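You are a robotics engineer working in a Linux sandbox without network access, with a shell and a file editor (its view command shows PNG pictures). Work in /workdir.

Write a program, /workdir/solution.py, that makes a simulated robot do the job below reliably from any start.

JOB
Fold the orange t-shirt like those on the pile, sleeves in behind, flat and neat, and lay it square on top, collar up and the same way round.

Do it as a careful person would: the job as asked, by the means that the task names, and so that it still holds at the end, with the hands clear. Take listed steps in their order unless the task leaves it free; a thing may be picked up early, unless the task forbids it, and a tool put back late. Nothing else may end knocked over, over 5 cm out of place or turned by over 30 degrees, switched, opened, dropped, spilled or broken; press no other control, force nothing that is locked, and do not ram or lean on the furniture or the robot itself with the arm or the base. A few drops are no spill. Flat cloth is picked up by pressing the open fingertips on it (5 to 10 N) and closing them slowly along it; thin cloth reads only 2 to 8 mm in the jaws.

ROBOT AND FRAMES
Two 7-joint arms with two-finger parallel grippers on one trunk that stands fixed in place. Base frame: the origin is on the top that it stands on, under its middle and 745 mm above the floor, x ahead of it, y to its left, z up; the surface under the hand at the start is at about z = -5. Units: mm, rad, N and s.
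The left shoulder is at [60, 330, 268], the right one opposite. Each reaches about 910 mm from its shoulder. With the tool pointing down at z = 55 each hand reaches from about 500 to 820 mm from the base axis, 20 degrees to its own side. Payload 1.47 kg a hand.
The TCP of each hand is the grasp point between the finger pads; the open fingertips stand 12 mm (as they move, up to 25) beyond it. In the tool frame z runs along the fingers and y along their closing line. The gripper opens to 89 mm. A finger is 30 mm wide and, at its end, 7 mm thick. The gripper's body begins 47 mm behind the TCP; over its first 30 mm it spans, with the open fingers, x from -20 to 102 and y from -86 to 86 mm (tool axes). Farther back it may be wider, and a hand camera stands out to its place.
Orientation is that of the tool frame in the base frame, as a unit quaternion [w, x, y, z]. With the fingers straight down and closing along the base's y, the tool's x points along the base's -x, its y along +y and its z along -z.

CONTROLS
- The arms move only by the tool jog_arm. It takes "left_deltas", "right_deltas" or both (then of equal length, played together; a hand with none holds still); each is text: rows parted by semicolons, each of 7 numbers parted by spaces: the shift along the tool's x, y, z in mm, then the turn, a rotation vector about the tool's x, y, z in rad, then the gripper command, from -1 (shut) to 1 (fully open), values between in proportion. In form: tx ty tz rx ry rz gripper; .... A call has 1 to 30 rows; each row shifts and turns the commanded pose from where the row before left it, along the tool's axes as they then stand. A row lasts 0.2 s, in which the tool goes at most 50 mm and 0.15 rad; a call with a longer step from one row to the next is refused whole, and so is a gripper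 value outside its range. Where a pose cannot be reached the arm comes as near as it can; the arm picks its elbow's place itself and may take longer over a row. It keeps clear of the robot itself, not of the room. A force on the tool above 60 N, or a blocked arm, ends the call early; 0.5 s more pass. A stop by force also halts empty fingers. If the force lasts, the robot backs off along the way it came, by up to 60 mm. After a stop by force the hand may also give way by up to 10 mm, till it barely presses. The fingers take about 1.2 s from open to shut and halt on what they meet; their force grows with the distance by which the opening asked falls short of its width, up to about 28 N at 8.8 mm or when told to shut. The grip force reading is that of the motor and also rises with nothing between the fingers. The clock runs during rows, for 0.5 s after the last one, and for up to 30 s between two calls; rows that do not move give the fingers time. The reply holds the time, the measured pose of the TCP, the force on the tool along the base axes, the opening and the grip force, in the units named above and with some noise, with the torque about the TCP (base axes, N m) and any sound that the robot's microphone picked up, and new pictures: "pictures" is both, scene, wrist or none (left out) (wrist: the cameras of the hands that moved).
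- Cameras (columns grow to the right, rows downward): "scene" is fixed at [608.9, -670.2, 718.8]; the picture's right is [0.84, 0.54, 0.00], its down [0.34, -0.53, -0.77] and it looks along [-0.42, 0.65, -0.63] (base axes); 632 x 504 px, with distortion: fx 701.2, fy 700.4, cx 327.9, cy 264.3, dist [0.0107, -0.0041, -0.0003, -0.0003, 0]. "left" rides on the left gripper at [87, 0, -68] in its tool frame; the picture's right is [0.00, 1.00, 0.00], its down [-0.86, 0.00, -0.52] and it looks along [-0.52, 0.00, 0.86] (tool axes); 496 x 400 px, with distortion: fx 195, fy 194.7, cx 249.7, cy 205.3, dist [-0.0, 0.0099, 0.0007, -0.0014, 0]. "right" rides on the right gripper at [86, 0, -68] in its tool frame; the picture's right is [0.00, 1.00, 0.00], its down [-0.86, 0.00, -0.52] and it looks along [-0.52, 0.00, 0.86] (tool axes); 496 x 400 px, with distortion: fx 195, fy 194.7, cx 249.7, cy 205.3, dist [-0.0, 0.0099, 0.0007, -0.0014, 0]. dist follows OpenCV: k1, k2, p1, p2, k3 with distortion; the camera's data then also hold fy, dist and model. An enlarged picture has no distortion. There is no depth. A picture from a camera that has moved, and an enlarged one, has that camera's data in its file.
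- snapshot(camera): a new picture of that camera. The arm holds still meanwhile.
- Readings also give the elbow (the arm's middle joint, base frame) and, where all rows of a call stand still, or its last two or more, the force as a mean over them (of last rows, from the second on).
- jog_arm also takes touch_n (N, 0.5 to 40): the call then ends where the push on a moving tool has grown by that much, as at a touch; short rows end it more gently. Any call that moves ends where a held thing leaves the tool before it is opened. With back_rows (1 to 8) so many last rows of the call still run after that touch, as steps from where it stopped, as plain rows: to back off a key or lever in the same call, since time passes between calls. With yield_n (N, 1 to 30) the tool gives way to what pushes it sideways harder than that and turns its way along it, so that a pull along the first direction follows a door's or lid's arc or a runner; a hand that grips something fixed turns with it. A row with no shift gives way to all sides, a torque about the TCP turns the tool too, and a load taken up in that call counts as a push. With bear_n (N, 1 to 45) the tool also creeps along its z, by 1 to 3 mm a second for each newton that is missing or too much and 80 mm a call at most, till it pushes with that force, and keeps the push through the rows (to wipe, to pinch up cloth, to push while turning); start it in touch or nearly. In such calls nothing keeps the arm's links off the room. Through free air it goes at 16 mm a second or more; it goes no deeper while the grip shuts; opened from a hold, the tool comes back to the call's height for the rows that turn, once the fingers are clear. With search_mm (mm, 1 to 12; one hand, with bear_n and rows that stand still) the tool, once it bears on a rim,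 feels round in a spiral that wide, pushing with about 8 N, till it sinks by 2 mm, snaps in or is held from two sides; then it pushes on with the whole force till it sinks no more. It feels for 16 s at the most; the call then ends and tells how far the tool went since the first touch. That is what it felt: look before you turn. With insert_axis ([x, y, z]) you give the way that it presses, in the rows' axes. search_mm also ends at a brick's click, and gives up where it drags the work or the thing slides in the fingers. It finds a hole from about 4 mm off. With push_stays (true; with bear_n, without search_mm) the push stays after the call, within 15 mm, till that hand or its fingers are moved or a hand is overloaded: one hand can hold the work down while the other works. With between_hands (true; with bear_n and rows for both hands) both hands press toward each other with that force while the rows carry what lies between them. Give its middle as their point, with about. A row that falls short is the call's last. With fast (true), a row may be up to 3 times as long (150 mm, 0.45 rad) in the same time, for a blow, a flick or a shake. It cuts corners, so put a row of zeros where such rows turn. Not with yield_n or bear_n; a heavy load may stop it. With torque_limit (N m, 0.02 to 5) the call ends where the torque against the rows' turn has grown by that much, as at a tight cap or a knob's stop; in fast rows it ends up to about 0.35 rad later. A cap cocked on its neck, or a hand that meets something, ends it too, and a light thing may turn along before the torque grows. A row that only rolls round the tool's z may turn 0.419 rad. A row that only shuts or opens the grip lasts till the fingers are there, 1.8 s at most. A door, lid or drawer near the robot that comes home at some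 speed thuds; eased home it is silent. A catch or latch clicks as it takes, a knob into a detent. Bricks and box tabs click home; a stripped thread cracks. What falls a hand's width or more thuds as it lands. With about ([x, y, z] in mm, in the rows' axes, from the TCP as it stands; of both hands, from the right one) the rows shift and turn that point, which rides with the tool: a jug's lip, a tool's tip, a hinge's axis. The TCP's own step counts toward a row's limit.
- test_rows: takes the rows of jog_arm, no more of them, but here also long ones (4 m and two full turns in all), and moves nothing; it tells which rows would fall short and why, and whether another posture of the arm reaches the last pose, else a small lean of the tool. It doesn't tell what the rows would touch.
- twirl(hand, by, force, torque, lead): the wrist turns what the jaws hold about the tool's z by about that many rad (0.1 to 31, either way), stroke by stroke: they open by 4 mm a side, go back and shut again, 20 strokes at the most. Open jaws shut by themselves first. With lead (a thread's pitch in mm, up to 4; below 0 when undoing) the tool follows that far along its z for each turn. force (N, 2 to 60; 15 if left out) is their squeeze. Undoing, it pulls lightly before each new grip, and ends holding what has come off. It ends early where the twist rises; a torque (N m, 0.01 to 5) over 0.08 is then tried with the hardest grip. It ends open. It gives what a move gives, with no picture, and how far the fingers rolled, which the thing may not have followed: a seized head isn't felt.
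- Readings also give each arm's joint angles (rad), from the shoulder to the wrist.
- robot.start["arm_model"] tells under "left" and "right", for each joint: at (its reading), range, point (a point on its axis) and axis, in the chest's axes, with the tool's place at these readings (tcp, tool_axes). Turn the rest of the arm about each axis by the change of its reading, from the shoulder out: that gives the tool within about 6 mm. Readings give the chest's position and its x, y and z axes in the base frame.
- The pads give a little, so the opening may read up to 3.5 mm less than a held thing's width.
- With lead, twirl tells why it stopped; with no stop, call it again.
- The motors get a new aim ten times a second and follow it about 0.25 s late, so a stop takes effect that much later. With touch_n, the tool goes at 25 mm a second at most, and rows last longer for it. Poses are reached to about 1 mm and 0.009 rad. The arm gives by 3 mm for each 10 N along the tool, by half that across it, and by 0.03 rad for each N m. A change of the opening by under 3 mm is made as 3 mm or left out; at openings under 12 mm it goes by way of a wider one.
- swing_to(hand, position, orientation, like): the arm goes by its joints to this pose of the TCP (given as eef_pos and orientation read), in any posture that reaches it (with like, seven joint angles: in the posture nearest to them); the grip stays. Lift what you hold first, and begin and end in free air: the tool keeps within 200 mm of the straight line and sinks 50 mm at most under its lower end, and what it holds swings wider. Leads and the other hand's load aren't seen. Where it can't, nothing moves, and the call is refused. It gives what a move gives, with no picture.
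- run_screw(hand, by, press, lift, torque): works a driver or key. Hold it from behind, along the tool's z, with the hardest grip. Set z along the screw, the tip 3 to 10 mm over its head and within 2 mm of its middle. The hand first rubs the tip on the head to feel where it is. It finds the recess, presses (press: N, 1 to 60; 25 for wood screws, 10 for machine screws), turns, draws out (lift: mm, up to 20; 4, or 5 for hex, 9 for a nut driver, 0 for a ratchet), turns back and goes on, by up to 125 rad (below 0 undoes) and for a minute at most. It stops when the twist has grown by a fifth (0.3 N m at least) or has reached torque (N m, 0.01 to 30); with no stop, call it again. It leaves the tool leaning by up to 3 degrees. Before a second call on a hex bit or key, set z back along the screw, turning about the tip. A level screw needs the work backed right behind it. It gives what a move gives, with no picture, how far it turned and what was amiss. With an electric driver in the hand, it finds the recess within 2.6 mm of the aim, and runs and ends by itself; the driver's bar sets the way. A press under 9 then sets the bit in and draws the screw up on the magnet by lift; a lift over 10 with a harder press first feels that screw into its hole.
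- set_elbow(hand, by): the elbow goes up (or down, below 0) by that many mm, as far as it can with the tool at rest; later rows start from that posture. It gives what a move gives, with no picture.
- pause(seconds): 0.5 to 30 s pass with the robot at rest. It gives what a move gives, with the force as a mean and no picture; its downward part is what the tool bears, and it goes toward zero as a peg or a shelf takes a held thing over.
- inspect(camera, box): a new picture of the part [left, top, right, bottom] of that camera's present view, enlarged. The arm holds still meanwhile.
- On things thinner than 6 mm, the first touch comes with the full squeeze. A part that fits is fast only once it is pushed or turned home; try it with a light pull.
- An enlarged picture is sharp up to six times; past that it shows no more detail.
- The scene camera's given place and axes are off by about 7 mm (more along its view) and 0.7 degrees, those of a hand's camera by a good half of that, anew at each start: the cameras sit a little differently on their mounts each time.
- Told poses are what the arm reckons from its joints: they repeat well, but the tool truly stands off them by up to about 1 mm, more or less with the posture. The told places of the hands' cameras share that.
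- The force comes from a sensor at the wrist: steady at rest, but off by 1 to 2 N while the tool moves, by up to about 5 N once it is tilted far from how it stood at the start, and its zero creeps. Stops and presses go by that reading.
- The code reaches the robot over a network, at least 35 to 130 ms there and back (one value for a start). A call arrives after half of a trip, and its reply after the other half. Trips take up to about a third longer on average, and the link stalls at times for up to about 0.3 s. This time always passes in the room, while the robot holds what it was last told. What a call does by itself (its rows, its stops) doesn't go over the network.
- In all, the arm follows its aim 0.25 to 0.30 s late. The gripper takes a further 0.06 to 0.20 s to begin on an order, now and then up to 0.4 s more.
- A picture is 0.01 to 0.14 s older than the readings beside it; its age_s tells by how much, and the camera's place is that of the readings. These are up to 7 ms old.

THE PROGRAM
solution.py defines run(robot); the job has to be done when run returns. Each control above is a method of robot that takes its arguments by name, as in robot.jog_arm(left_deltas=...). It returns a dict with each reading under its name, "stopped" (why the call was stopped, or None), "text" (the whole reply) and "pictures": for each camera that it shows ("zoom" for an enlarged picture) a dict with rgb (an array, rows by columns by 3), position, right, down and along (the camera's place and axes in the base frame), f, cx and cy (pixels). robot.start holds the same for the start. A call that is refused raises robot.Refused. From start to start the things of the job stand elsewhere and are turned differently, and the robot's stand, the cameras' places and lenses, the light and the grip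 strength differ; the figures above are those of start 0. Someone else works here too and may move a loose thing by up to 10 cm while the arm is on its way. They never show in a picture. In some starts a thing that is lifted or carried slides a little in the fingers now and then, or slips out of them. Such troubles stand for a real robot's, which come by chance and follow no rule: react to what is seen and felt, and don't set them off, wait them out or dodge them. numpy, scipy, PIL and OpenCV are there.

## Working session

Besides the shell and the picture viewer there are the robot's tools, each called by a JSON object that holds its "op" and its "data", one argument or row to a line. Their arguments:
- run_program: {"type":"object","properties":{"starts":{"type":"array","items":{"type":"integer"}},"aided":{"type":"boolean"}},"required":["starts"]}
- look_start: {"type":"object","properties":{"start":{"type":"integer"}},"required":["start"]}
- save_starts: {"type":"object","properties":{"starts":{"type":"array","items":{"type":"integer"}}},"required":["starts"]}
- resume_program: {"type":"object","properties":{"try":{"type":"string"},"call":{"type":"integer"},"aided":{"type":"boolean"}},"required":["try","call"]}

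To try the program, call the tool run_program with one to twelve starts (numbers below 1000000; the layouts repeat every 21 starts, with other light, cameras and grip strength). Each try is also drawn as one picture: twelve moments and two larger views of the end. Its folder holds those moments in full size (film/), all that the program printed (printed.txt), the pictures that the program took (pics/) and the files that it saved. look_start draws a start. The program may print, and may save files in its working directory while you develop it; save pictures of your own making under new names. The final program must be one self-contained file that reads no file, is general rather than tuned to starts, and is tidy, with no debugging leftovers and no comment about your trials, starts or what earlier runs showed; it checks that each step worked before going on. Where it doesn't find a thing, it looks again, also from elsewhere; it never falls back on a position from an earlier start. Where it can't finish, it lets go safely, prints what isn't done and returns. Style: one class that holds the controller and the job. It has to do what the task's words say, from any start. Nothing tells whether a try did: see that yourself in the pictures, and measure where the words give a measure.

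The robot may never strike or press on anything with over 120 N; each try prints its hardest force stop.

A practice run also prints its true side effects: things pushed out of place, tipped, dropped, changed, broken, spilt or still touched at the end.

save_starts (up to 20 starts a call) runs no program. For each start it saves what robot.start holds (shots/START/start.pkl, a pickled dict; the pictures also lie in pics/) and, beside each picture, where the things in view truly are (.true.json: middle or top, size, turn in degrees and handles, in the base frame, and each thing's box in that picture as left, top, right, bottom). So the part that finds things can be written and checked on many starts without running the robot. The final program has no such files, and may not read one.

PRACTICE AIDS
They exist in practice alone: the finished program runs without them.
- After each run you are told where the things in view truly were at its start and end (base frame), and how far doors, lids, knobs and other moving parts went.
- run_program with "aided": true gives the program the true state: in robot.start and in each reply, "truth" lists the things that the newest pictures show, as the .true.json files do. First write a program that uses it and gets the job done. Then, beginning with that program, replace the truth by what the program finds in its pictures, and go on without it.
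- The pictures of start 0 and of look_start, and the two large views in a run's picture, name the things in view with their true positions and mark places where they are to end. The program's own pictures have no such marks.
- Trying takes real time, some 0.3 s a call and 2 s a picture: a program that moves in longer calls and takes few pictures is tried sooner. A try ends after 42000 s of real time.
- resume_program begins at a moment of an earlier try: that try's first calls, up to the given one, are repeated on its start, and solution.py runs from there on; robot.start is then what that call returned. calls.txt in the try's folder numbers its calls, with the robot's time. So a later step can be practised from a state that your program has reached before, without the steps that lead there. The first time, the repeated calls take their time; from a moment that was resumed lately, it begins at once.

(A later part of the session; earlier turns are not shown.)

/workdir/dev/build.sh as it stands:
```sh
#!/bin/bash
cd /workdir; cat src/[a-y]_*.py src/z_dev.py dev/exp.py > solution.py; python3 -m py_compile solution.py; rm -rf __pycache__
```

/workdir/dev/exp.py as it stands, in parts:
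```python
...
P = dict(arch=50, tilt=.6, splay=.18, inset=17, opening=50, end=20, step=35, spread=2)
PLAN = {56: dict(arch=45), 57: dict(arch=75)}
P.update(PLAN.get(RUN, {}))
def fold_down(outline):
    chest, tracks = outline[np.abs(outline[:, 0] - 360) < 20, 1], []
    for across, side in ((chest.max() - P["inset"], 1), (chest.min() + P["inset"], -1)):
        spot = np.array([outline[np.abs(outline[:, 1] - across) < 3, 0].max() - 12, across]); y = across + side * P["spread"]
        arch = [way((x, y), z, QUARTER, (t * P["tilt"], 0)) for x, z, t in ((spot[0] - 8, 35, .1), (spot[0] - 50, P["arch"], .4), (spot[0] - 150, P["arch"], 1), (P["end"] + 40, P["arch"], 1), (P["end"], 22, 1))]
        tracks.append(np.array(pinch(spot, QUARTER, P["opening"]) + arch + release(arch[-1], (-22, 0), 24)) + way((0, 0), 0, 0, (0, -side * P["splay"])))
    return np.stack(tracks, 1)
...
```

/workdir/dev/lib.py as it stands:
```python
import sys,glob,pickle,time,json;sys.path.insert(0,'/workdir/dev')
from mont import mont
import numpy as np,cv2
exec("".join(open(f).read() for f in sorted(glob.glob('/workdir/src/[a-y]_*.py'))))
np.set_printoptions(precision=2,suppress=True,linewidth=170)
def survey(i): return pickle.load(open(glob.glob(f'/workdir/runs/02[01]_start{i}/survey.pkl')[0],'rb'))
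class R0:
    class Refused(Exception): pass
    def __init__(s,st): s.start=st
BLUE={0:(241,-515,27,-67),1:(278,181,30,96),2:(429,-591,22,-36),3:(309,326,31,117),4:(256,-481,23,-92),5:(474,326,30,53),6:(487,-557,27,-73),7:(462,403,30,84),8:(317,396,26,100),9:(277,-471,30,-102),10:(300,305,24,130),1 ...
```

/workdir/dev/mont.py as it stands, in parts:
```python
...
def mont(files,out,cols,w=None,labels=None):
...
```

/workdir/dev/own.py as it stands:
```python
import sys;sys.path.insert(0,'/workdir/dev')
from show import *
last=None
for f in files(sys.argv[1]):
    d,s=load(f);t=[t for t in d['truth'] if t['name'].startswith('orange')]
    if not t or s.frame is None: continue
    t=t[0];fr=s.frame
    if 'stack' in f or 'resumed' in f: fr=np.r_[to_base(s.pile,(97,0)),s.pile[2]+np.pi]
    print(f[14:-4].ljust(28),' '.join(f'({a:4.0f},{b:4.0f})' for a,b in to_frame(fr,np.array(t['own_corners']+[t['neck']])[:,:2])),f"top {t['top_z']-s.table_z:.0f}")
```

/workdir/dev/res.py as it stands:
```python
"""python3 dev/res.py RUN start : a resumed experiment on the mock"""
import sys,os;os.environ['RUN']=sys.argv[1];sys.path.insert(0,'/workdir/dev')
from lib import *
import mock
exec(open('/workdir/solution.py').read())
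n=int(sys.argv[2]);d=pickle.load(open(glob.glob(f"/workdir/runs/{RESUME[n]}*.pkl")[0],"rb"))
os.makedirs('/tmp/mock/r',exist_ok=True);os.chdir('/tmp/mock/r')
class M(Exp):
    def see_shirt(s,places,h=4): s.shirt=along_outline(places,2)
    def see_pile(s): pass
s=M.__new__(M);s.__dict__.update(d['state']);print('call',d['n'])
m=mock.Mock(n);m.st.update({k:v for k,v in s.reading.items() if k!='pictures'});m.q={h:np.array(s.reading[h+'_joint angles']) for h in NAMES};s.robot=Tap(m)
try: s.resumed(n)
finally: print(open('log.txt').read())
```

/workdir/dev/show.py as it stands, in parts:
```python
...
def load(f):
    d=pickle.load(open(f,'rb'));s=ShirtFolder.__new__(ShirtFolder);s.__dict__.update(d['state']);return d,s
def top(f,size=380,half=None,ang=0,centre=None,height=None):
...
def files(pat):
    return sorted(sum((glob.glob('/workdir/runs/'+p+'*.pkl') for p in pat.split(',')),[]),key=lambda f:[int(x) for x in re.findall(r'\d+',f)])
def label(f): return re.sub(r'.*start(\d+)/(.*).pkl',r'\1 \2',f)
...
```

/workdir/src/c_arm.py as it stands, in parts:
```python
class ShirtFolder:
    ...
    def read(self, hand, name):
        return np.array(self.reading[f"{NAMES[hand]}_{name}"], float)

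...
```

View /workdir/dev/m.png

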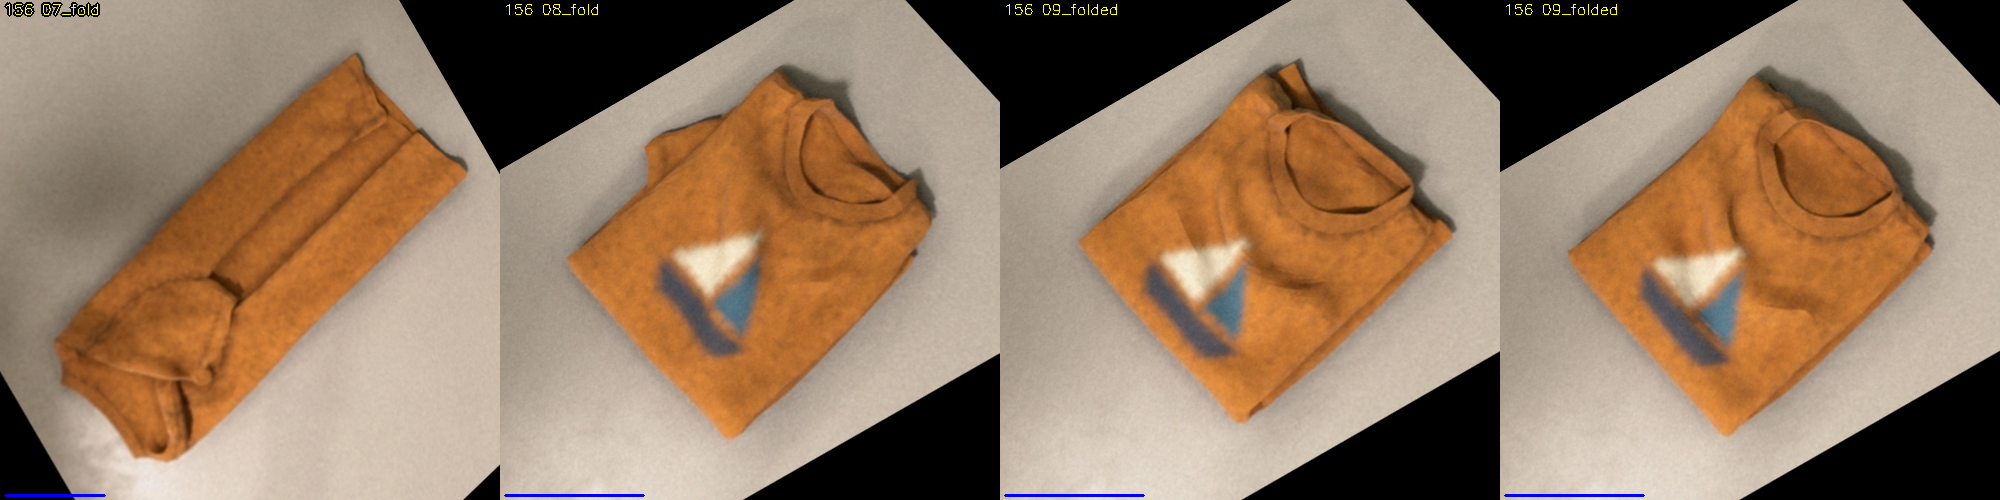

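```bash
cd /workdir && python3 - <<'EOF'
s=open('dev/exp.py').read()
a=s.index("for x, z, t in ((spot");b=s.index("\n",a)
s=s[:a]+'for x, z, t in [(spot[0] + (P["end"] - spot[0]) * u, z, min(1, 2 * u)) for u, z in zip((.02, .13, .3, .5, .7, .9, 1), (35, *P["arch"], 22))]]'+s[b:]
s=s.replace(s[s.index("PLAN = "):s.index("P.update")],"PLAN = {58: dict(arch=(60, 70, 110, 135, 90)), 59: dict(arch=(80, 100, 100, 100, 80)), 60: dict(arch=(55, 60, 70, 130, 95))}\n").replace("tilt=.6","tilt=.4")
open('dev/exp.py','w').write(s)
EOF
dev/build.sh; python3 dev/res.py 58 156 | grep -v "<" | cut -c1-200
```

```text
call 78
#0 [0s t=0.0] LIES 2 True miss=1 sur=0 up=False [ 528.47 -147.56    2.33]
#0 [0s t=0.0] HOLD room=14 cost=12 1:[196.0, 101.0] yaw=0.8 tilt=0.23,0.46 j3=0.0 0:[299.0, 198.0] yaw=0.8 tilt=0.20,0.45 j3=0.2
#8 [1s t=272.6] LIES 3 False miss=1 sur=0 up=False [ 528.7  -147.42    2.33]
```

{"op": "resume_program", "data": {
  "try": "045_start156",
  "call": 78,
  "aided": true
}}

```text
start 156: the program ran to its end; ended at 288 s after 14 calls; force stops 0; side effects: none; picture: runs/058_start156/film.png
truly, at the start (base frame, mm): orange t-shirt middle [240.0, -14.0, 24.0], its own corners (two of the hem, then the upper outer ends) [[258.0, -7.0, 0.0], [195.0, 14.0, 0.0], [154.0, 26.0, 4.0], [339.0, -25.0, 0.0]], the middle of its top edge [164.0, 72.0, 0.0], 24% lying open; folded blue t-shirt middle [277.0, -471.0, 30.0], turned -102.0 degrees; folded green t-shirt middle [287.0, -474.0, 9.0], turned -105.0 degrees
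truly, at the end (base frame, mm): orange t-shirt middle [449.0, -77.0, 14.0], its own corners (two of the hem, then the upper outer ends) [[512.0, -123.0, 10.0], [491.0, -154.0, 14.0], [488.0, -98.0, 19.0], [489.0, -53.0, 10.0]], the middle of its top edge [517.0, -152.0, 27.0], 26% lying open
```

{"op": "resume_program", "data": {
  "try": "045_start156",
  "call": 78,
  "aided": true
}}

```text
start 156: the program ran to its end; ended at 291 s after 14 calls; force stops 0; side effects: none; picture: runs/059_start156/film.png
truly, at the start (base frame, mm): orange t-shirt middle [240.0, -14.0, 24.0], its own corners (two of the hem, then the upper outer ends) [[258.0, -7.0, 0.0], [195.0, 14.0, 0.0], [154.0, 26.0, 4.0], [339.0, -25.0, 0.0]], the middle of its top edge [164.0, 72.0, 0.0], 24% lying open; folded blue t-shirt middle [277.0, -471.0, 30.0], turned -102.0 degrees; folded green t-shirt middle [287.0, -474.0, 9.0], turned -105.0 degrees
truly, at the end (base frame, mm): orange t-shirt middle [451.0, -79.0, 14.0], its own corners (two of the hem, then the upper outer ends) [[513.0, -125.0, 9.0], [493.0, -156.0, 13.0], [501.0, -82.0, 31.0], [469.0, -107.0, 4.0]], the middle of its top edge [534.0, -155.0, 21.0], 26% lying open
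```

{"op": "resume_program", "data": {
  "try": "045_start156",
  "call": 78,
  "aided": true
}}

```text
start 156: the program ran to its end; ended at 288 s after 14 calls; force stops 0; side effects: none; picture: runs/060_start156/film.png
truly, at the start (base frame, mm): orange t-shirt middle [240.0, -14.0, 24.0], its own corners (two of the hem, then the upper outer ends) [[258.0, -7.0, 0.0], [195.0, 14.0, 0.0], [154.0, 26.0, 4.0], [339.0, -25.0, 0.0]], the middle of its top edge [164.0, 72.0, 0.0], 24% lying open; folded blue t-shirt middle [277.0, -471.0, 30.0], turned -102.0 degrees; folded green t-shirt middle [287.0, -474.0, 9.0], turned -105.0 degrees
truly, at the end (base frame, mm): orange t-shirt middle [448.0, -75.0, 15.0], its own corners (two of the hem, then the upper outer ends) [[511.0, -122.0, 9.0], [494.0, -150.0, 10.0], [493.0, -63.0, 20.0], [484.0, -81.0, 15.0]], the middle of its top edge [523.0, -149.0, 5.0], 26% lying open
```

```bash
cd /workdir; grep -h "LIES 3" runs/0{58,59,60}*/log.txt; cat > dev/pk.py <<'EOF'
"""views in the shirt's frame: globs, cols, size, centre along, half"""
import sys;sys.path.insert(0,'/workdir/dev')
from show import *
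F=files(sys.argv[1]);ims=[]
for f in F:
    d,s=load(f);pl=d['places'];im,px,d,s=top(f,int(sys.argv[3]),float(sys.argv[4]),s.frame[2]+np.pi,(pl.min(0)+pl.max(0))/2);ims.append(im)
mont(ims,'/workdir/dev/m.png',int(sys.argv[2]),labels=[f.split('/')[-2][:4]+label(f) for f in F])
EOF
python3 dev/pk.py '045_start156/08,05[6-9]*/*folded,060*/*folded' 3 560 150; python3 dev/own.py '05[89]*/*folded,060*/*folded'
```

```text
#92 [115s t=None] LIES 3 True miss=13 sur=0 up=True [ 518.27 -154.07    2.33]
#92 [155s t=None] LIES 3 True miss=19 sur=3 up=True [ 520.99 -157.26    2.33]
#92 [114s t=None] LIES 3 True miss=18 sur=1 up=True [ 518.1  -153.83    2.34]
058_start156/09_folded       (  29, -13) (  21,  24) (  63, -13) (  95, -46) (   5,   4) top 50
059_start156/09_folded       (  27, -12) (  19,  24) (  66, -34) (  70,   6) (  -9,  -6) top 55
060_start156/09_folded       (  30, -13) (  22,  19) (  85, -42) (  78, -23) (   2,  -2) top 46
```

View /workdir/dev/m.png

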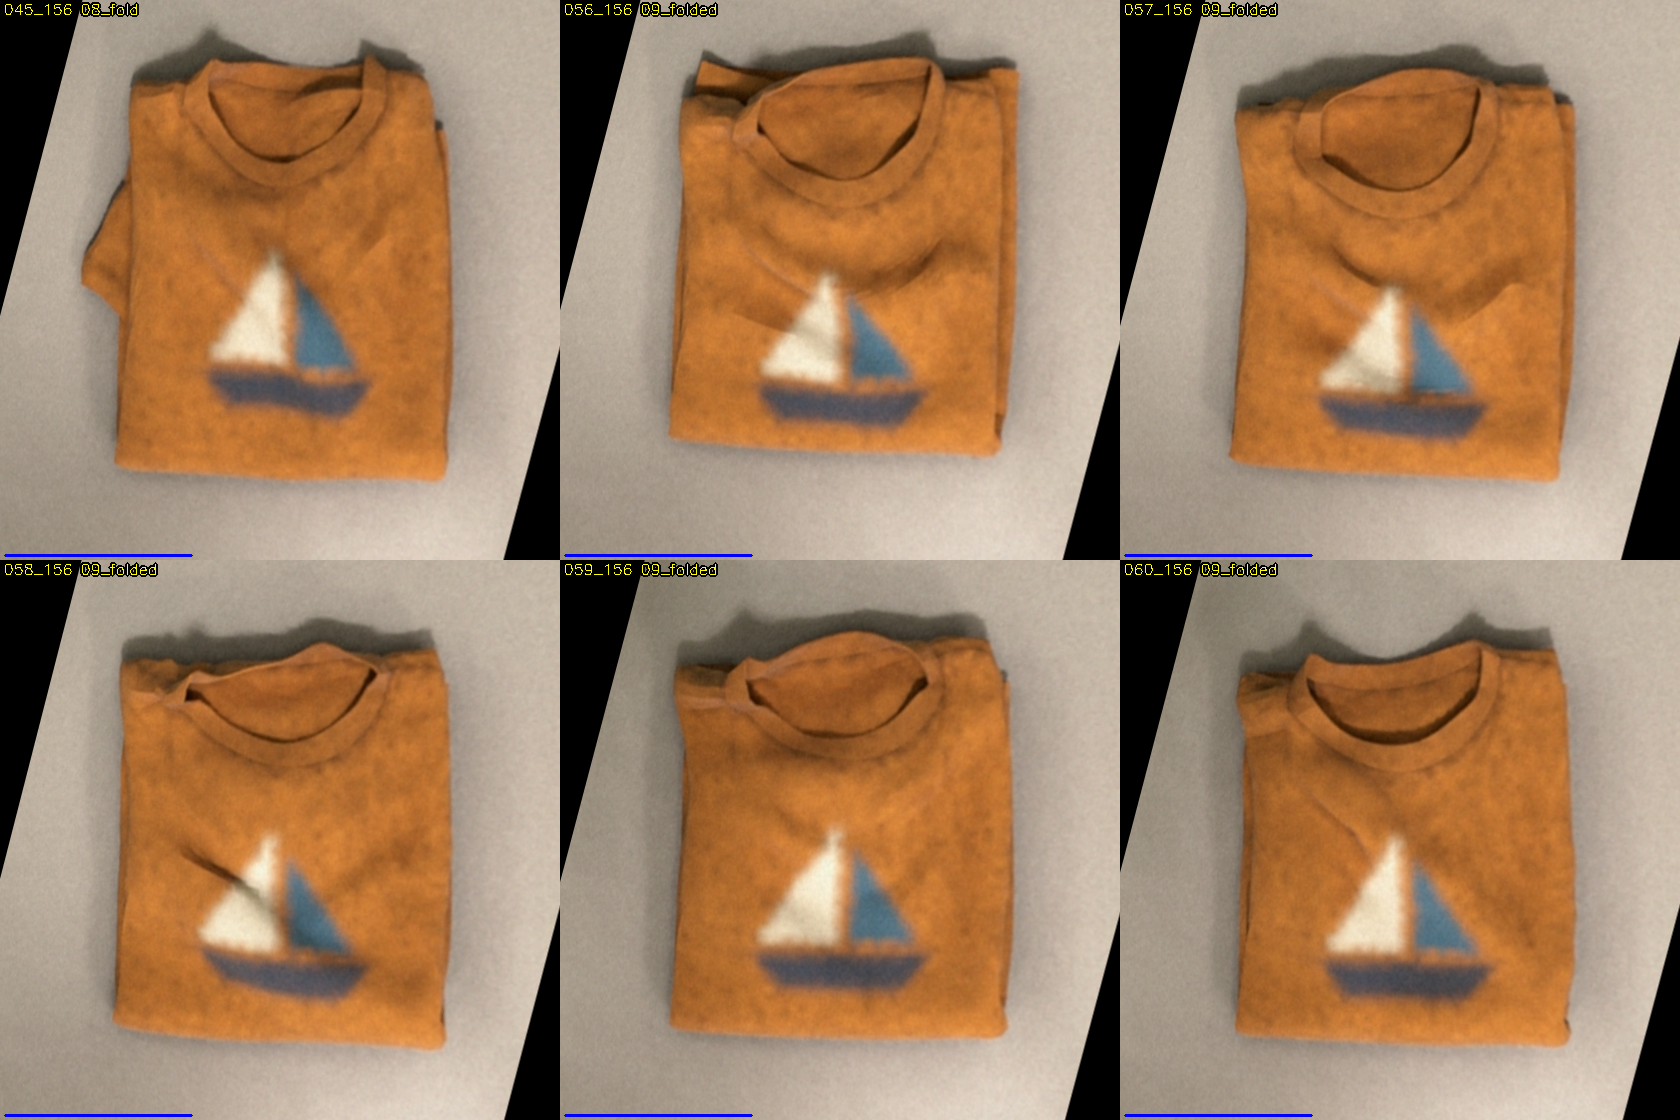

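```bash
cd /workdir && ls && wc -l src/* && cat src/a_head.py src/b_cloth.py
```

```text
dev
old
pics
runs
shots
solution.py
src
start0
  300 src/a_head.py
  130 src/b_cloth.py
  299 src/c_arm.py
  129 src/d_see.py
  385 src/e_job.py
   75 src/z_dev.py
 1318 total
"""Fold the orange t-shirt and lay it on the pile of folded shirts.

The shirt is shaken out and laid face down, its sides and sleeves are folded
in, the collar half is folded over the hem half, and the folded shirt is raised
by one side and drawn onto the pile. The hand cameras check every step.

Lengths are in mm and angles in rad. A frame is (x, y, heading) on the table.
A waypoint is (x, y, height over the table, yaw, tilt x, tilt y) of the shut
fingertips, the opening, and the third joint's angle for an arm that swings
there. A track is an array of waypoints, with time along its first axis, and
a job is one or two tracks side by side. Hand 0 is the left one.
"""
import itertools
from functools import partial

import cv2
import numpy as np
from scipy.optimize import least_squares
from scipy.sparse.csgraph import dijkstra
from scipy.spatial import cKDTree
from scipy.spatial.transform import Rotation

HANDS = (0, 1)
NAMES = ("left", "right")
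SIDES = np.array([1.0, -1.0])
UP = np.array([0.0, 0.0, 1.0])
QUARTER = np.pi / 2
HOVER = 100.0
ROUNDS = 5

# From the fingertips to the TCP and to the wrist's level, and from the tool's axis to the wrist.
TIP, TOOL, WRIST = 25.0, 272.0, 76.0

# The hand camera's place (from the fingertips) and axes, in the tool's axes.
CAMERA = np.array([87.0, 0.0, -93.0])
CAMERA_AXES = np.array([[0, 1, 0], [-0.857, 0, -0.515], [-0.515, 0, 0.857]])

# Balls around the hand: centre from the fingertips, radius, and the share of the opening that it moves by.
HAND_BALLS = np.array([
    [0, 2, -20, 17, 0.5], [0, -2, -20, 17, -0.5], [0, 31, -82, 19, 0.45], [0, -31, -82, 19, -0.45],
    [0, 22, -125, 34, 0], [0, -22, -125, 34, 0], [93, 0, -105, 21, 0], [52, 0, -130, 14, 0], [-36, 0, -110, 25, 0],
    [0, 0, -185, 45, 0], [0, 0, -235, 44, 0], [0, 0, -285, 44, 0]])

# Balls around the arm: a joint, the joint along whose axis it lies off that, how far, how far inward, and the radius.
ARM_BALLS = np.array([
    [5, 4, 0, 15, 45], [5, 4, 0, -35, 45], [5, 4, -85, -30, 46], [5, 4, -150, 0, 46], [5, 4, -220, -15, 52],
    [3, 4, 70, -80, 52], [3, 4, 0, -85, 50], [3, 4, 0, -10, 52], [1, 2, 250, 0, 50], [1, 2, 160, 10, 54],
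    [1, 2, 90, 80, 54], [1, 2, 0, 85, 54]])
RADII = np.r_[HAND_BALLS[:, 3], ARM_BALLS[:, 4]]

# The trunk's foot, bracket and mast, as rods: two ends and a radius.
TRUNK = (((0, 0, 0), (0, 0, 40), 54), ((-80, 0, 90), (30, 0, 90), 32), ((15, 0, 0), (-130, 0, 800), 18))

# Half of the flat shirt's outline, from the middle of its hem: toward the collar, and to the side.
HALF_SHIRT = np.array([[0, 159], [260, 162], [256, 202], [341, 247], [399, 130], [424, 60], [438, 52],
                       [424, 22]], float)
SHIRT = np.vstack([HALF_SHIRT, HALF_SHIRT[::-1] * [1, -1]])
HEM, SLEEVE, LENGTH = HALF_SHIRT[0], HALF_SHIRT[3], HALF_SHIRT[6, 0]
CORNERS = np.array([HEM, HEM * (1, -1)])


# -------------------------------------------------------------------- geometry

def norm(v):
    return np.sqrt(dot(v, v))


def unit(v):
    return v / np.maximum(norm(v), 1e-9)[..., None]


def dot(a, b):
    return np.einsum("...i,...i", a, b)


def heading(v):
    return np.arctan2(v[..., 1], v[..., 0])


def toward(angle):
    return np.stack([np.cos(angle), np.sin(angle)], -1)


def wrap(angle, about=0.0, period=2 * np.pi):
    return (angle - about + period / 2) % period - period / 2 + about


def turned(vectors, angle):
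    vectors = np.asarray(vectors, float)
    return vectors[..., :1] * toward(angle) + vectors[..., 1:2] * toward(angle + QUARTER)


def to_base(frame, points):
    """Points given in a frame, in the base's axes."""
    return frame[..., :2] + turned(points, frame[..., 2])


def to_frame(frame, points):
    """Points given in the base's axes, in a frame."""
    return turned(points - frame[..., :2], -frame[..., 2])


def at_height(places, z):
    return np.concatenate([places, np.full(places.shape[:-1] + (1,), z)], -1)


def mesh(*axes):
    return np.stack(np.meshgrid(*axes, indexing="ij"), -1)


def box(half):
    """The corners of a box about the origin."""
    return np.array([[1, 1], [-1, 1], [-1, -1], [1, -1]]) * np.asarray(half, float)


def outside_box(points, half):
    """How far points lie outside a box about the origin; below zero inside it."""
    over = np.abs(points) - half
    return norm(np.maximum(over, 0)) + np.minimum(over.max(-1), 0)


def to_rod(points, first, second):
    """How far points lie from the line between two ends."""
    points, rod = points - first, np.subtract(second, first)
    return norm(points - np.clip(dot(points, rod) / dot(rod, rod), 0, 1)[..., None] * rod)


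def along_outline(corners, spacing):
    """Evenly spaced points on a closed outline."""
    loop = np.vstack([corners, corners[:1]]).astype(float)
    run_up = np.r_[0, np.cumsum(norm(np.diff(loop, axis=0)))]
    at = np.arange(0, run_up[-1], spacing)
    return np.stack([np.interp(at, run_up, column) for column in loop.T], -1)


def area(outline):
    return cv2.contourArea(outline.astype(np.float32))


def depth_in(outline, points):
    """How far points lie inside an outline; below zero outside it."""
    outline = outline.astype(np.float32)
    return np.array([cv2.pointPolygonTest(outline, point, True) for point in points.tolist()])


def centroid(outline):
    moments = cv2.moments(outline.astype(np.float32))
    return np.array([moments["m10"], moments["m01"]]) / moments["m00"]


# -------------------------------------------------------------------- tracks

def way(place, height, yaw, tilt=(0, 0), opening=0.0, elbow=0.0):
    return np.array([place[0], place[1], height, yaw, tilt[0], tilt[1], opening, elbow], float)


def raised(waypoints, height):
    """The waypoints, lifted to at least a height."""
    return np.maximum(waypoints, np.where(np.arange(8) == 2, height, -np.inf))


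def opened(waypoints, opening):
    return np.where(np.arange(8) == 6, opening, waypoints)


def placed(frame, track):
    """A track given in a frame, in the base's axes."""
    track = np.array(track)
    track[..., :2], track[..., 4:6] = to_base(frame, track[..., :2]), turned(track[..., 4:6], frame[2])
    track[..., 3] += frame[2]
    return track


def subdivide(track, parts):
    """The track with its legs cut into so many equal parts."""
    parts = np.broadcast_to(parts, len(track) - 1)
    return np.concatenate([*(np.linspace(*leg, endpoint=False) for leg in zip(track, track[1:], parts)), track[-1:]])


def rotations(vectors):
    return Rotation.from_rotvec(vectors.reshape(-1, 3)).as_matrix().reshape(*vectors.shape, 3)


def tool_axes(track):
    """The tool's axes, as columns, at each waypoint: straight down at its yaw, then tilted."""
    return (rotations(at_height(turned(track[..., 4:6], -QUARTER), 0.0))
            @ rotations(at_height(np.pi * toward(track[..., 3] / 2), 0.0)))


def room_between(first, second):
    """The room between two arms, given as the centres of their balls."""
    squares = dot(first, first)[..., None] + dot(second, second)[..., None, :] - 2 * first @ second.swapaxes(-1, -2)
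    return (np.sqrt(np.abs(squares)) - (RADII[:, None] + RADII)).min((-1, -2))


def cramp(room):
    """What it costs in a plan to have only so much room."""
    return np.maximum(25 - room, 0) ** 2 / 25 + 3 * np.maximum(-room, 0)


# -------------------------------------------------------------------- pictures

def camera_of(picture, mount=np.zeros(6)):
    """A picture's camera, as its place and its axes in rows, corrected for how it sits on its mount."""
    axes = np.array([picture["right"], picture["down"], picture["along"]])
    return picture["position"] + mount[3:] @ axes, Rotation.from_rotvec(mount[:3] / 500).as_matrix() @ axes


def pixels_of(picture, rays):
    """The pixels at which rays, given in the camera's axes, show."""
    x, y = (rays[..., axis] / np.maximum(rays[..., 2], 1) for axis in (0, 1))
    k1, k2, p1, p2, k3 = picture.get("dist", np.zeros(5))
    r = np.minimum(x * x + y * y, 4)
    gain = 1 + r * (k1 + r * (k2 + r * k3))
    column = picture["f"] * (x * gain + 2 * p1 * x * y + p2 * (r + 2 * x * x)) + picture["cx"]
    row = picture.get("fy", picture["f"]) * (y * gain + p1 * (r + 2 * y * y) + 2 * p2 * x * y) + picture["cy"]
    return np.clip(np.stack([column, row], -1), -1e4, 1e4)


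def rays_of(picture, pixels):
    """The rays, in the camera's axes, through pixels of a hand camera's whole picture."""
    lens = np.array([[picture["f"], 0, picture["cx"]], [0, picture["fy"], picture["cy"]], [0, 0, 1]])
    flat = cv2.undistortPoints(np.array(pixels, float)[:, None], lens, np.array(picture["dist"], float))
    return at_height(flat[:, 0], 1.0)


def land(camera, rays, z):
    """Where a camera's rays meet a level plane."""
    position, axes = camera
    rays = rays @ axes
    return position[:2] + rays[:, :2] * (z - position[2]) / np.minimum(rays[:, 2:], -0.05)


def in_view(pixels):
    """How far pixels lie inside that part of a hand camera's picture which the open hand leaves free."""
    across, row = np.abs(pixels[..., 0] - 248), pixels[..., 1]
    return np.min([248 - across, row, 325 - row, np.maximum(238 - row, 72 - across)], axis=0)


def tints(picture, camera, points):
    """How warm and how green, on a log scale, a picture shows points of the base frame; nan where it doesn't."""
    light = np.log(cv2.GaussianBlur(picture["rgb"].astype(np.float32), (0, 0), 0.8) + 6)
    tint = light @ np.array([[1, -0.5], [0, 1], [-1, -0.5]], np.float32)
    pixels = pixels_of(picture, (points - camera[0]) @ camera[1].T).astype(np.float32)
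    seen = cv2.remap(tint, pixels, None, cv2.INTER_LINEAR, borderValue=(np.nan, np.nan))
    if "dist" in picture:
        seen[in_view(pixels) < 0] = np.nan
    return seen


def edges_of(picture):
    """The rays through a picture's edges, and those one pixel farther along them, the bright side on the left."""
    down, right = np.gradient(cv2.GaussianBlur(picture["rgb"][..., 2].astype(np.float32), (0, 0), 1.2))
    strong = cv2.Canny((50 * right).astype(np.int16), (50 * down).astype(np.int16), 100, 150, L2gradient=True) > 0
    pixels = np.argwhere(strong)[:, ::-1]
    along = unit(np.c_[-down[strong], right[strong]])
    free = in_view(pixels) > 3
    return rays_of(picture, pixels[free]), rays_of(picture, (pixels + along)[free])


def outline_of(places, mask):
    """The outline of the largest patch in a map, anticlockwise in steps of 2 mm; None if there is no large one."""
    mask = cv2.morphologyEx(mask.astype(np.uint8), cv2.MORPH_OPEN, np.ones((3, 3), np.uint8))
    mask = cv2.morphologyEx(mask, cv2.MORPH_CLOSE, np.ones((5, 5), np.uint8))
    patches = [places[patch[:, 0, 1], patch[:, 0, 0]]
               for patch in cv2.findContours(mask, cv2.RETR_EXTERNAL, cv2.CHAIN_APPROX_NONE)[0]]
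    largest = max(patches, key=area, default=None)
    if largest is None or area(largest) < 10000:
        return None
    return along_outline(np.mean([np.roll(largest, shift, 0) for shift in range(-2, 3)], 0), 2)


def rectangle_around(points, normals, inner):
    """The heading and the four sides' offsets of the rectangle around the inner places that most edges lie on."""
    found = []
    for angle in np.arange(0, QUARTER, 0.01):
        votes, offsets = 0, []
        for normal in angle + QUARTER * np.arange(4):
            least = (inner @ toward(normal)).max()
            facing = points[np.abs(wrap(normals - normal)) < 0.12]
            counts = np.histogram(facing @ toward(normal), 200, (least, least + 1200))[0]
            counts = np.convolve(counts, [1, 2, 2, 2, 1], "same") + 100 * (np.arange(200) == 5)
            votes += counts.max()
            offsets.append(least + 6 * counts.argmax() + 3)
        found.append((votes, angle, *offsets))
    return np.array(max(found)[1:])


def fit_box(outline, about):
    """The frame and half size of the box that an outline's sides lie on, its heading near a given one."""
    tangents = np.roll(outline, -8, 0) - np.roll(outline, 8, 0)
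    angle = np.angle(np.sum(np.exp(4j * heading(tangents)))) / 4
    for spread in (0.25, 0.15):
        off = wrap(heading(tangents) - angle, 0, QUARTER)
        angle += off[np.abs(off) < spread].mean()
    angle = wrap(angle, about, QUARTER)
    low, high = np.percentile(turned(outline, -angle), [5, 95], axis=0)
    return np.r_[turned((low + high) / 2, angle), angle], (high - low) / 2


# -------------------------------------------------------------------- the shirt's outline

def corners_of(outline, least=0.8):
    """The indices of an outline's outward corners."""
    bend = wrap(heading(np.roll(outline, -15, 0) - outline) - heading(outline - np.roll(outline, 15, 0)))
    sharpest = np.max([np.roll(bend, shift) for shift in range(-15, 16)], 0)
    return np.flatnonzero((bend == sharpest) & (bend > least))


def outermost(points, direction):
    return points[np.argmax(points @ np.asarray(direction, float))]


def find_hem(outline, about):
    """The frame of a hem that lies free, heading into the shirt about as given, and its two corners; else None."""
    found = []
    for first, second in itertools.permutations(corners_of(outline), 2):
        edge = np.roll(outline, -first, 0)[:(second - first) % len(outline) + 1]
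        frame = np.r_[(edge[0] + edge[-1]) / 2, heading(edge[-1] - edge[0]) + QUARTER]
        sides = np.array([outline[first - 55] - edge[0], outline[(second + 55) % len(outline)] - edge[-1]])
        faults = np.r_[abs(norm(edge[-1] - edge[0]) - 2 * HEM[1] + 12) / 35, abs(len(edge) - HEM[1]) / 25,
                       np.abs(to_frame(frame, edge)[:, 0]).max() / 35, np.abs(wrap(heading(sides) - frame[2])) / 0.6]
        if faults.max() < 1 and abs(wrap(frame[2] - about)) < 0.6:
            found.append((faults.sum(), frame, edge[[0, -1]]))
    if not found:
        return None
    _, frame, ends = min(found, key=lambda option: option[0])
    return frame, np.array([outermost(outline[norm(outline - end) < 25], turned((-1, side), frame[2]))
                            for end, side in zip(ends, (1, -1))])


def fit_points(points, outline, frame):
    """The frame near a given one that lays points on an outline."""
    near, scale = cKDTree(outline), np.array([1, 1, 0.005])
    return least_squares(lambda trial: np.r_[near.query(to_base(trial, points))[0], 0.5 * (trial - frame) / scale],
                         frame, loss="cauchy", f_scale=6, x_scale=scale, max_nfev=60).x


# -------------------------------------------------------------------- the hands' tracks

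def pinch(place, yaw, opening):
    return [way(place, HOVER, yaw, opening=opening), way(place, 3, yaw, opening=opening), way(place, 9, yaw)]


def release(waypoint, onward, opening=26):
    """Opens the fingers a little, brushes the cloth out of them and leaves upward."""
    return [waypoint + way(share * np.asarray(onward), rise, 0, opening=opening)
            for share, rise in ((0, 0), (1, 6), (1, 40), (0, HOVER))]


def carry(first, second):
    """Joins two jobs so that the hands keep their distance while they turn from the one to the other."""
    ways = np.linspace(first[-1], second[0], 6)
    spread = first[-1, :, :2] - first[-1, :, :2].mean(0)
    ways[..., :2] = ways[..., :2].mean(1, keepdims=True) + turned(spread, ways[..., 3] - ways[0, :, 3])
    return np.concatenate([first, ways[1:-1], second])


def trail(place, inward, lane):
    """Lifts the shirt by one spot, turns it and trails it out along a lane, so that its far end comes first."""
    yaw = inward + wrap(lane[2] - inward - 1.7) - lane[2]
    lay = [way((along, 0), height, yaw) for along, height in ((140, 530), (40, 420), (260, 130), (400, 55), (450, 14))]
    return np.vstack([*pinch(place, inward, 28), way(place, 200, inward),
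                      placed(lane, lay + release(lay[-1], (20, 0), 32))])[:, None]


def hang_by_ends(ends, site):
    """Lifts the shirt by both ends, the left one first, and lays it down with its hem at a site's origin."""
    yaw, half = heading(ends[0] - ends[1]), 0.48 * norm(ends[0] - ends[1])
    lift = [pinch(end, yaw, 28) + [way(end + 0.04 * (ends.mean(0) - end), 250, yaw)] for end in ends]
    lay = [[way((along, across), height, wrap(QUARTER, yaw - site[2]))
            for along, height in ((10, 400), (-20, 350), (220, 50), (310, 14))] for across in (half, -half)]
    lay = [track + release(track[-1], (0, 0), 40) for track in lay]
    return carry(np.stack(lift, 1), placed(site, np.stack(lay, 1)))


def lay_by_hem(site, half=145.0):
    """Shakes the shirt that hangs from its hem, lays it down collar first and draws it on to unroll the collar."""
    lay = [[way((LENGTH + 65, across), 530, QUARTER), way((LENGTH + 50, across), 425, QUARTER),
            way((150, across), 75, QUARTER), way((10, across), 14, QUARTER, (0.5, 0))] for across in (half, -half)]
    return placed(site, np.stack([track + release(track[-1], (-15, 0)) for track in lay], 1))


def hang_by_hem(hem, corners, site, flip):
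    """Peels the shirt off the table by its hem and lays it down at a site, if asked on its other face."""
    spots, yaw = corners + turned([(2, -14), (2, 14)], hem[2]), hem[2] + QUARTER
    lift = [pinch(spot, yaw, 30) + [way(spot + 150 * toward(hem[2]), 465, yaw)] for spot in spots]
    lay = lay_by_hem(site, norm(spots[0] - spots[1]) / 2 - 1)
    lay[..., 3] = yaw + wrap(site[2] - hem[2] + flip * np.pi)
    return carry(np.stack(lift, 1), lay[:, ::-1] if flip else lay)


def fold_over(place, end, yaw, opening, height, tilt):
    """Takes the cloth's edge at a place and carries it over in an arch."""
    onward, span = unit(end - place), norm(end - place)
    arch = [way(place + (end - place) * (1 - np.cos(np.pi * share)) / 2,
                8 + (height - 8) * share + 0.36 * span * np.sin(np.pi * share), yaw, -tilt * share * onward)
            for share in np.arange(1, 7) / 6]
    return np.array(pinch(place, yaw, opening) + arch + release(arch[-1], 22 * onward, 24))


def fold_side(outline, crease):
    """Folds a side in by its hem corner and its sleeve, in the shirt's frame."""
    side = np.sign(crease)
    spots = [outermost(outline, (-1, side)) + (14, -2 * side), outermost(outline, (0.3, side)) + (-4, -5 * side)]
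    return np.stack([fold_over(spot, spot * (1, -1) + (0, 2 * crease + 5 * side), 0, 30, 14, 0.55) for spot in spots], 1)


def fold_down(outline):
    """Folds the collar half over the hem half by the shoulders, in the shirt's frame."""
    chest, tracks = outline[np.abs(outline[:, 0] - 360) < 20, 1], []
    for across, splay in ((chest.max() - 17, -0.18), (chest.min() + 17, 0.18)):
        spot = np.array([outline[np.abs(outline[:, 1] - across) < 3, 0].max() - 12, across])
        tracks.append(fold_over(spot, np.array([20, across]), QUARTER, 50, 22, 0.4) + way((0, 0), 0, 0, (0, splay)))
    return np.stack(tracks, 1)


def scoop(side, half):
    """Slips one finger under a side of the folded shirt as the other comes down on it, in that shirt's frame."""
    track = [way((10, side * (half - inward)), height, 0, (0, -0.42 * side), opening)
             for inward, height, opening in ((17, HOVER, 56), (17, 10.6, 56), (25, 9.3, 38), (33, 6.5, 20), (33, 6.5, 0))]
    return subdivide(np.array(track), (1, 4, 4, 1))


def hoist(side, half):
    """Raises the scooped side so far that only the other side still rests."""
    return np.array([way((10, side * (half - 24 - rise ** 2 / 190)), rise + 8, 0, (0, -0.42 * side))
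                     for rise in (20, 50, 90, 125)])
```

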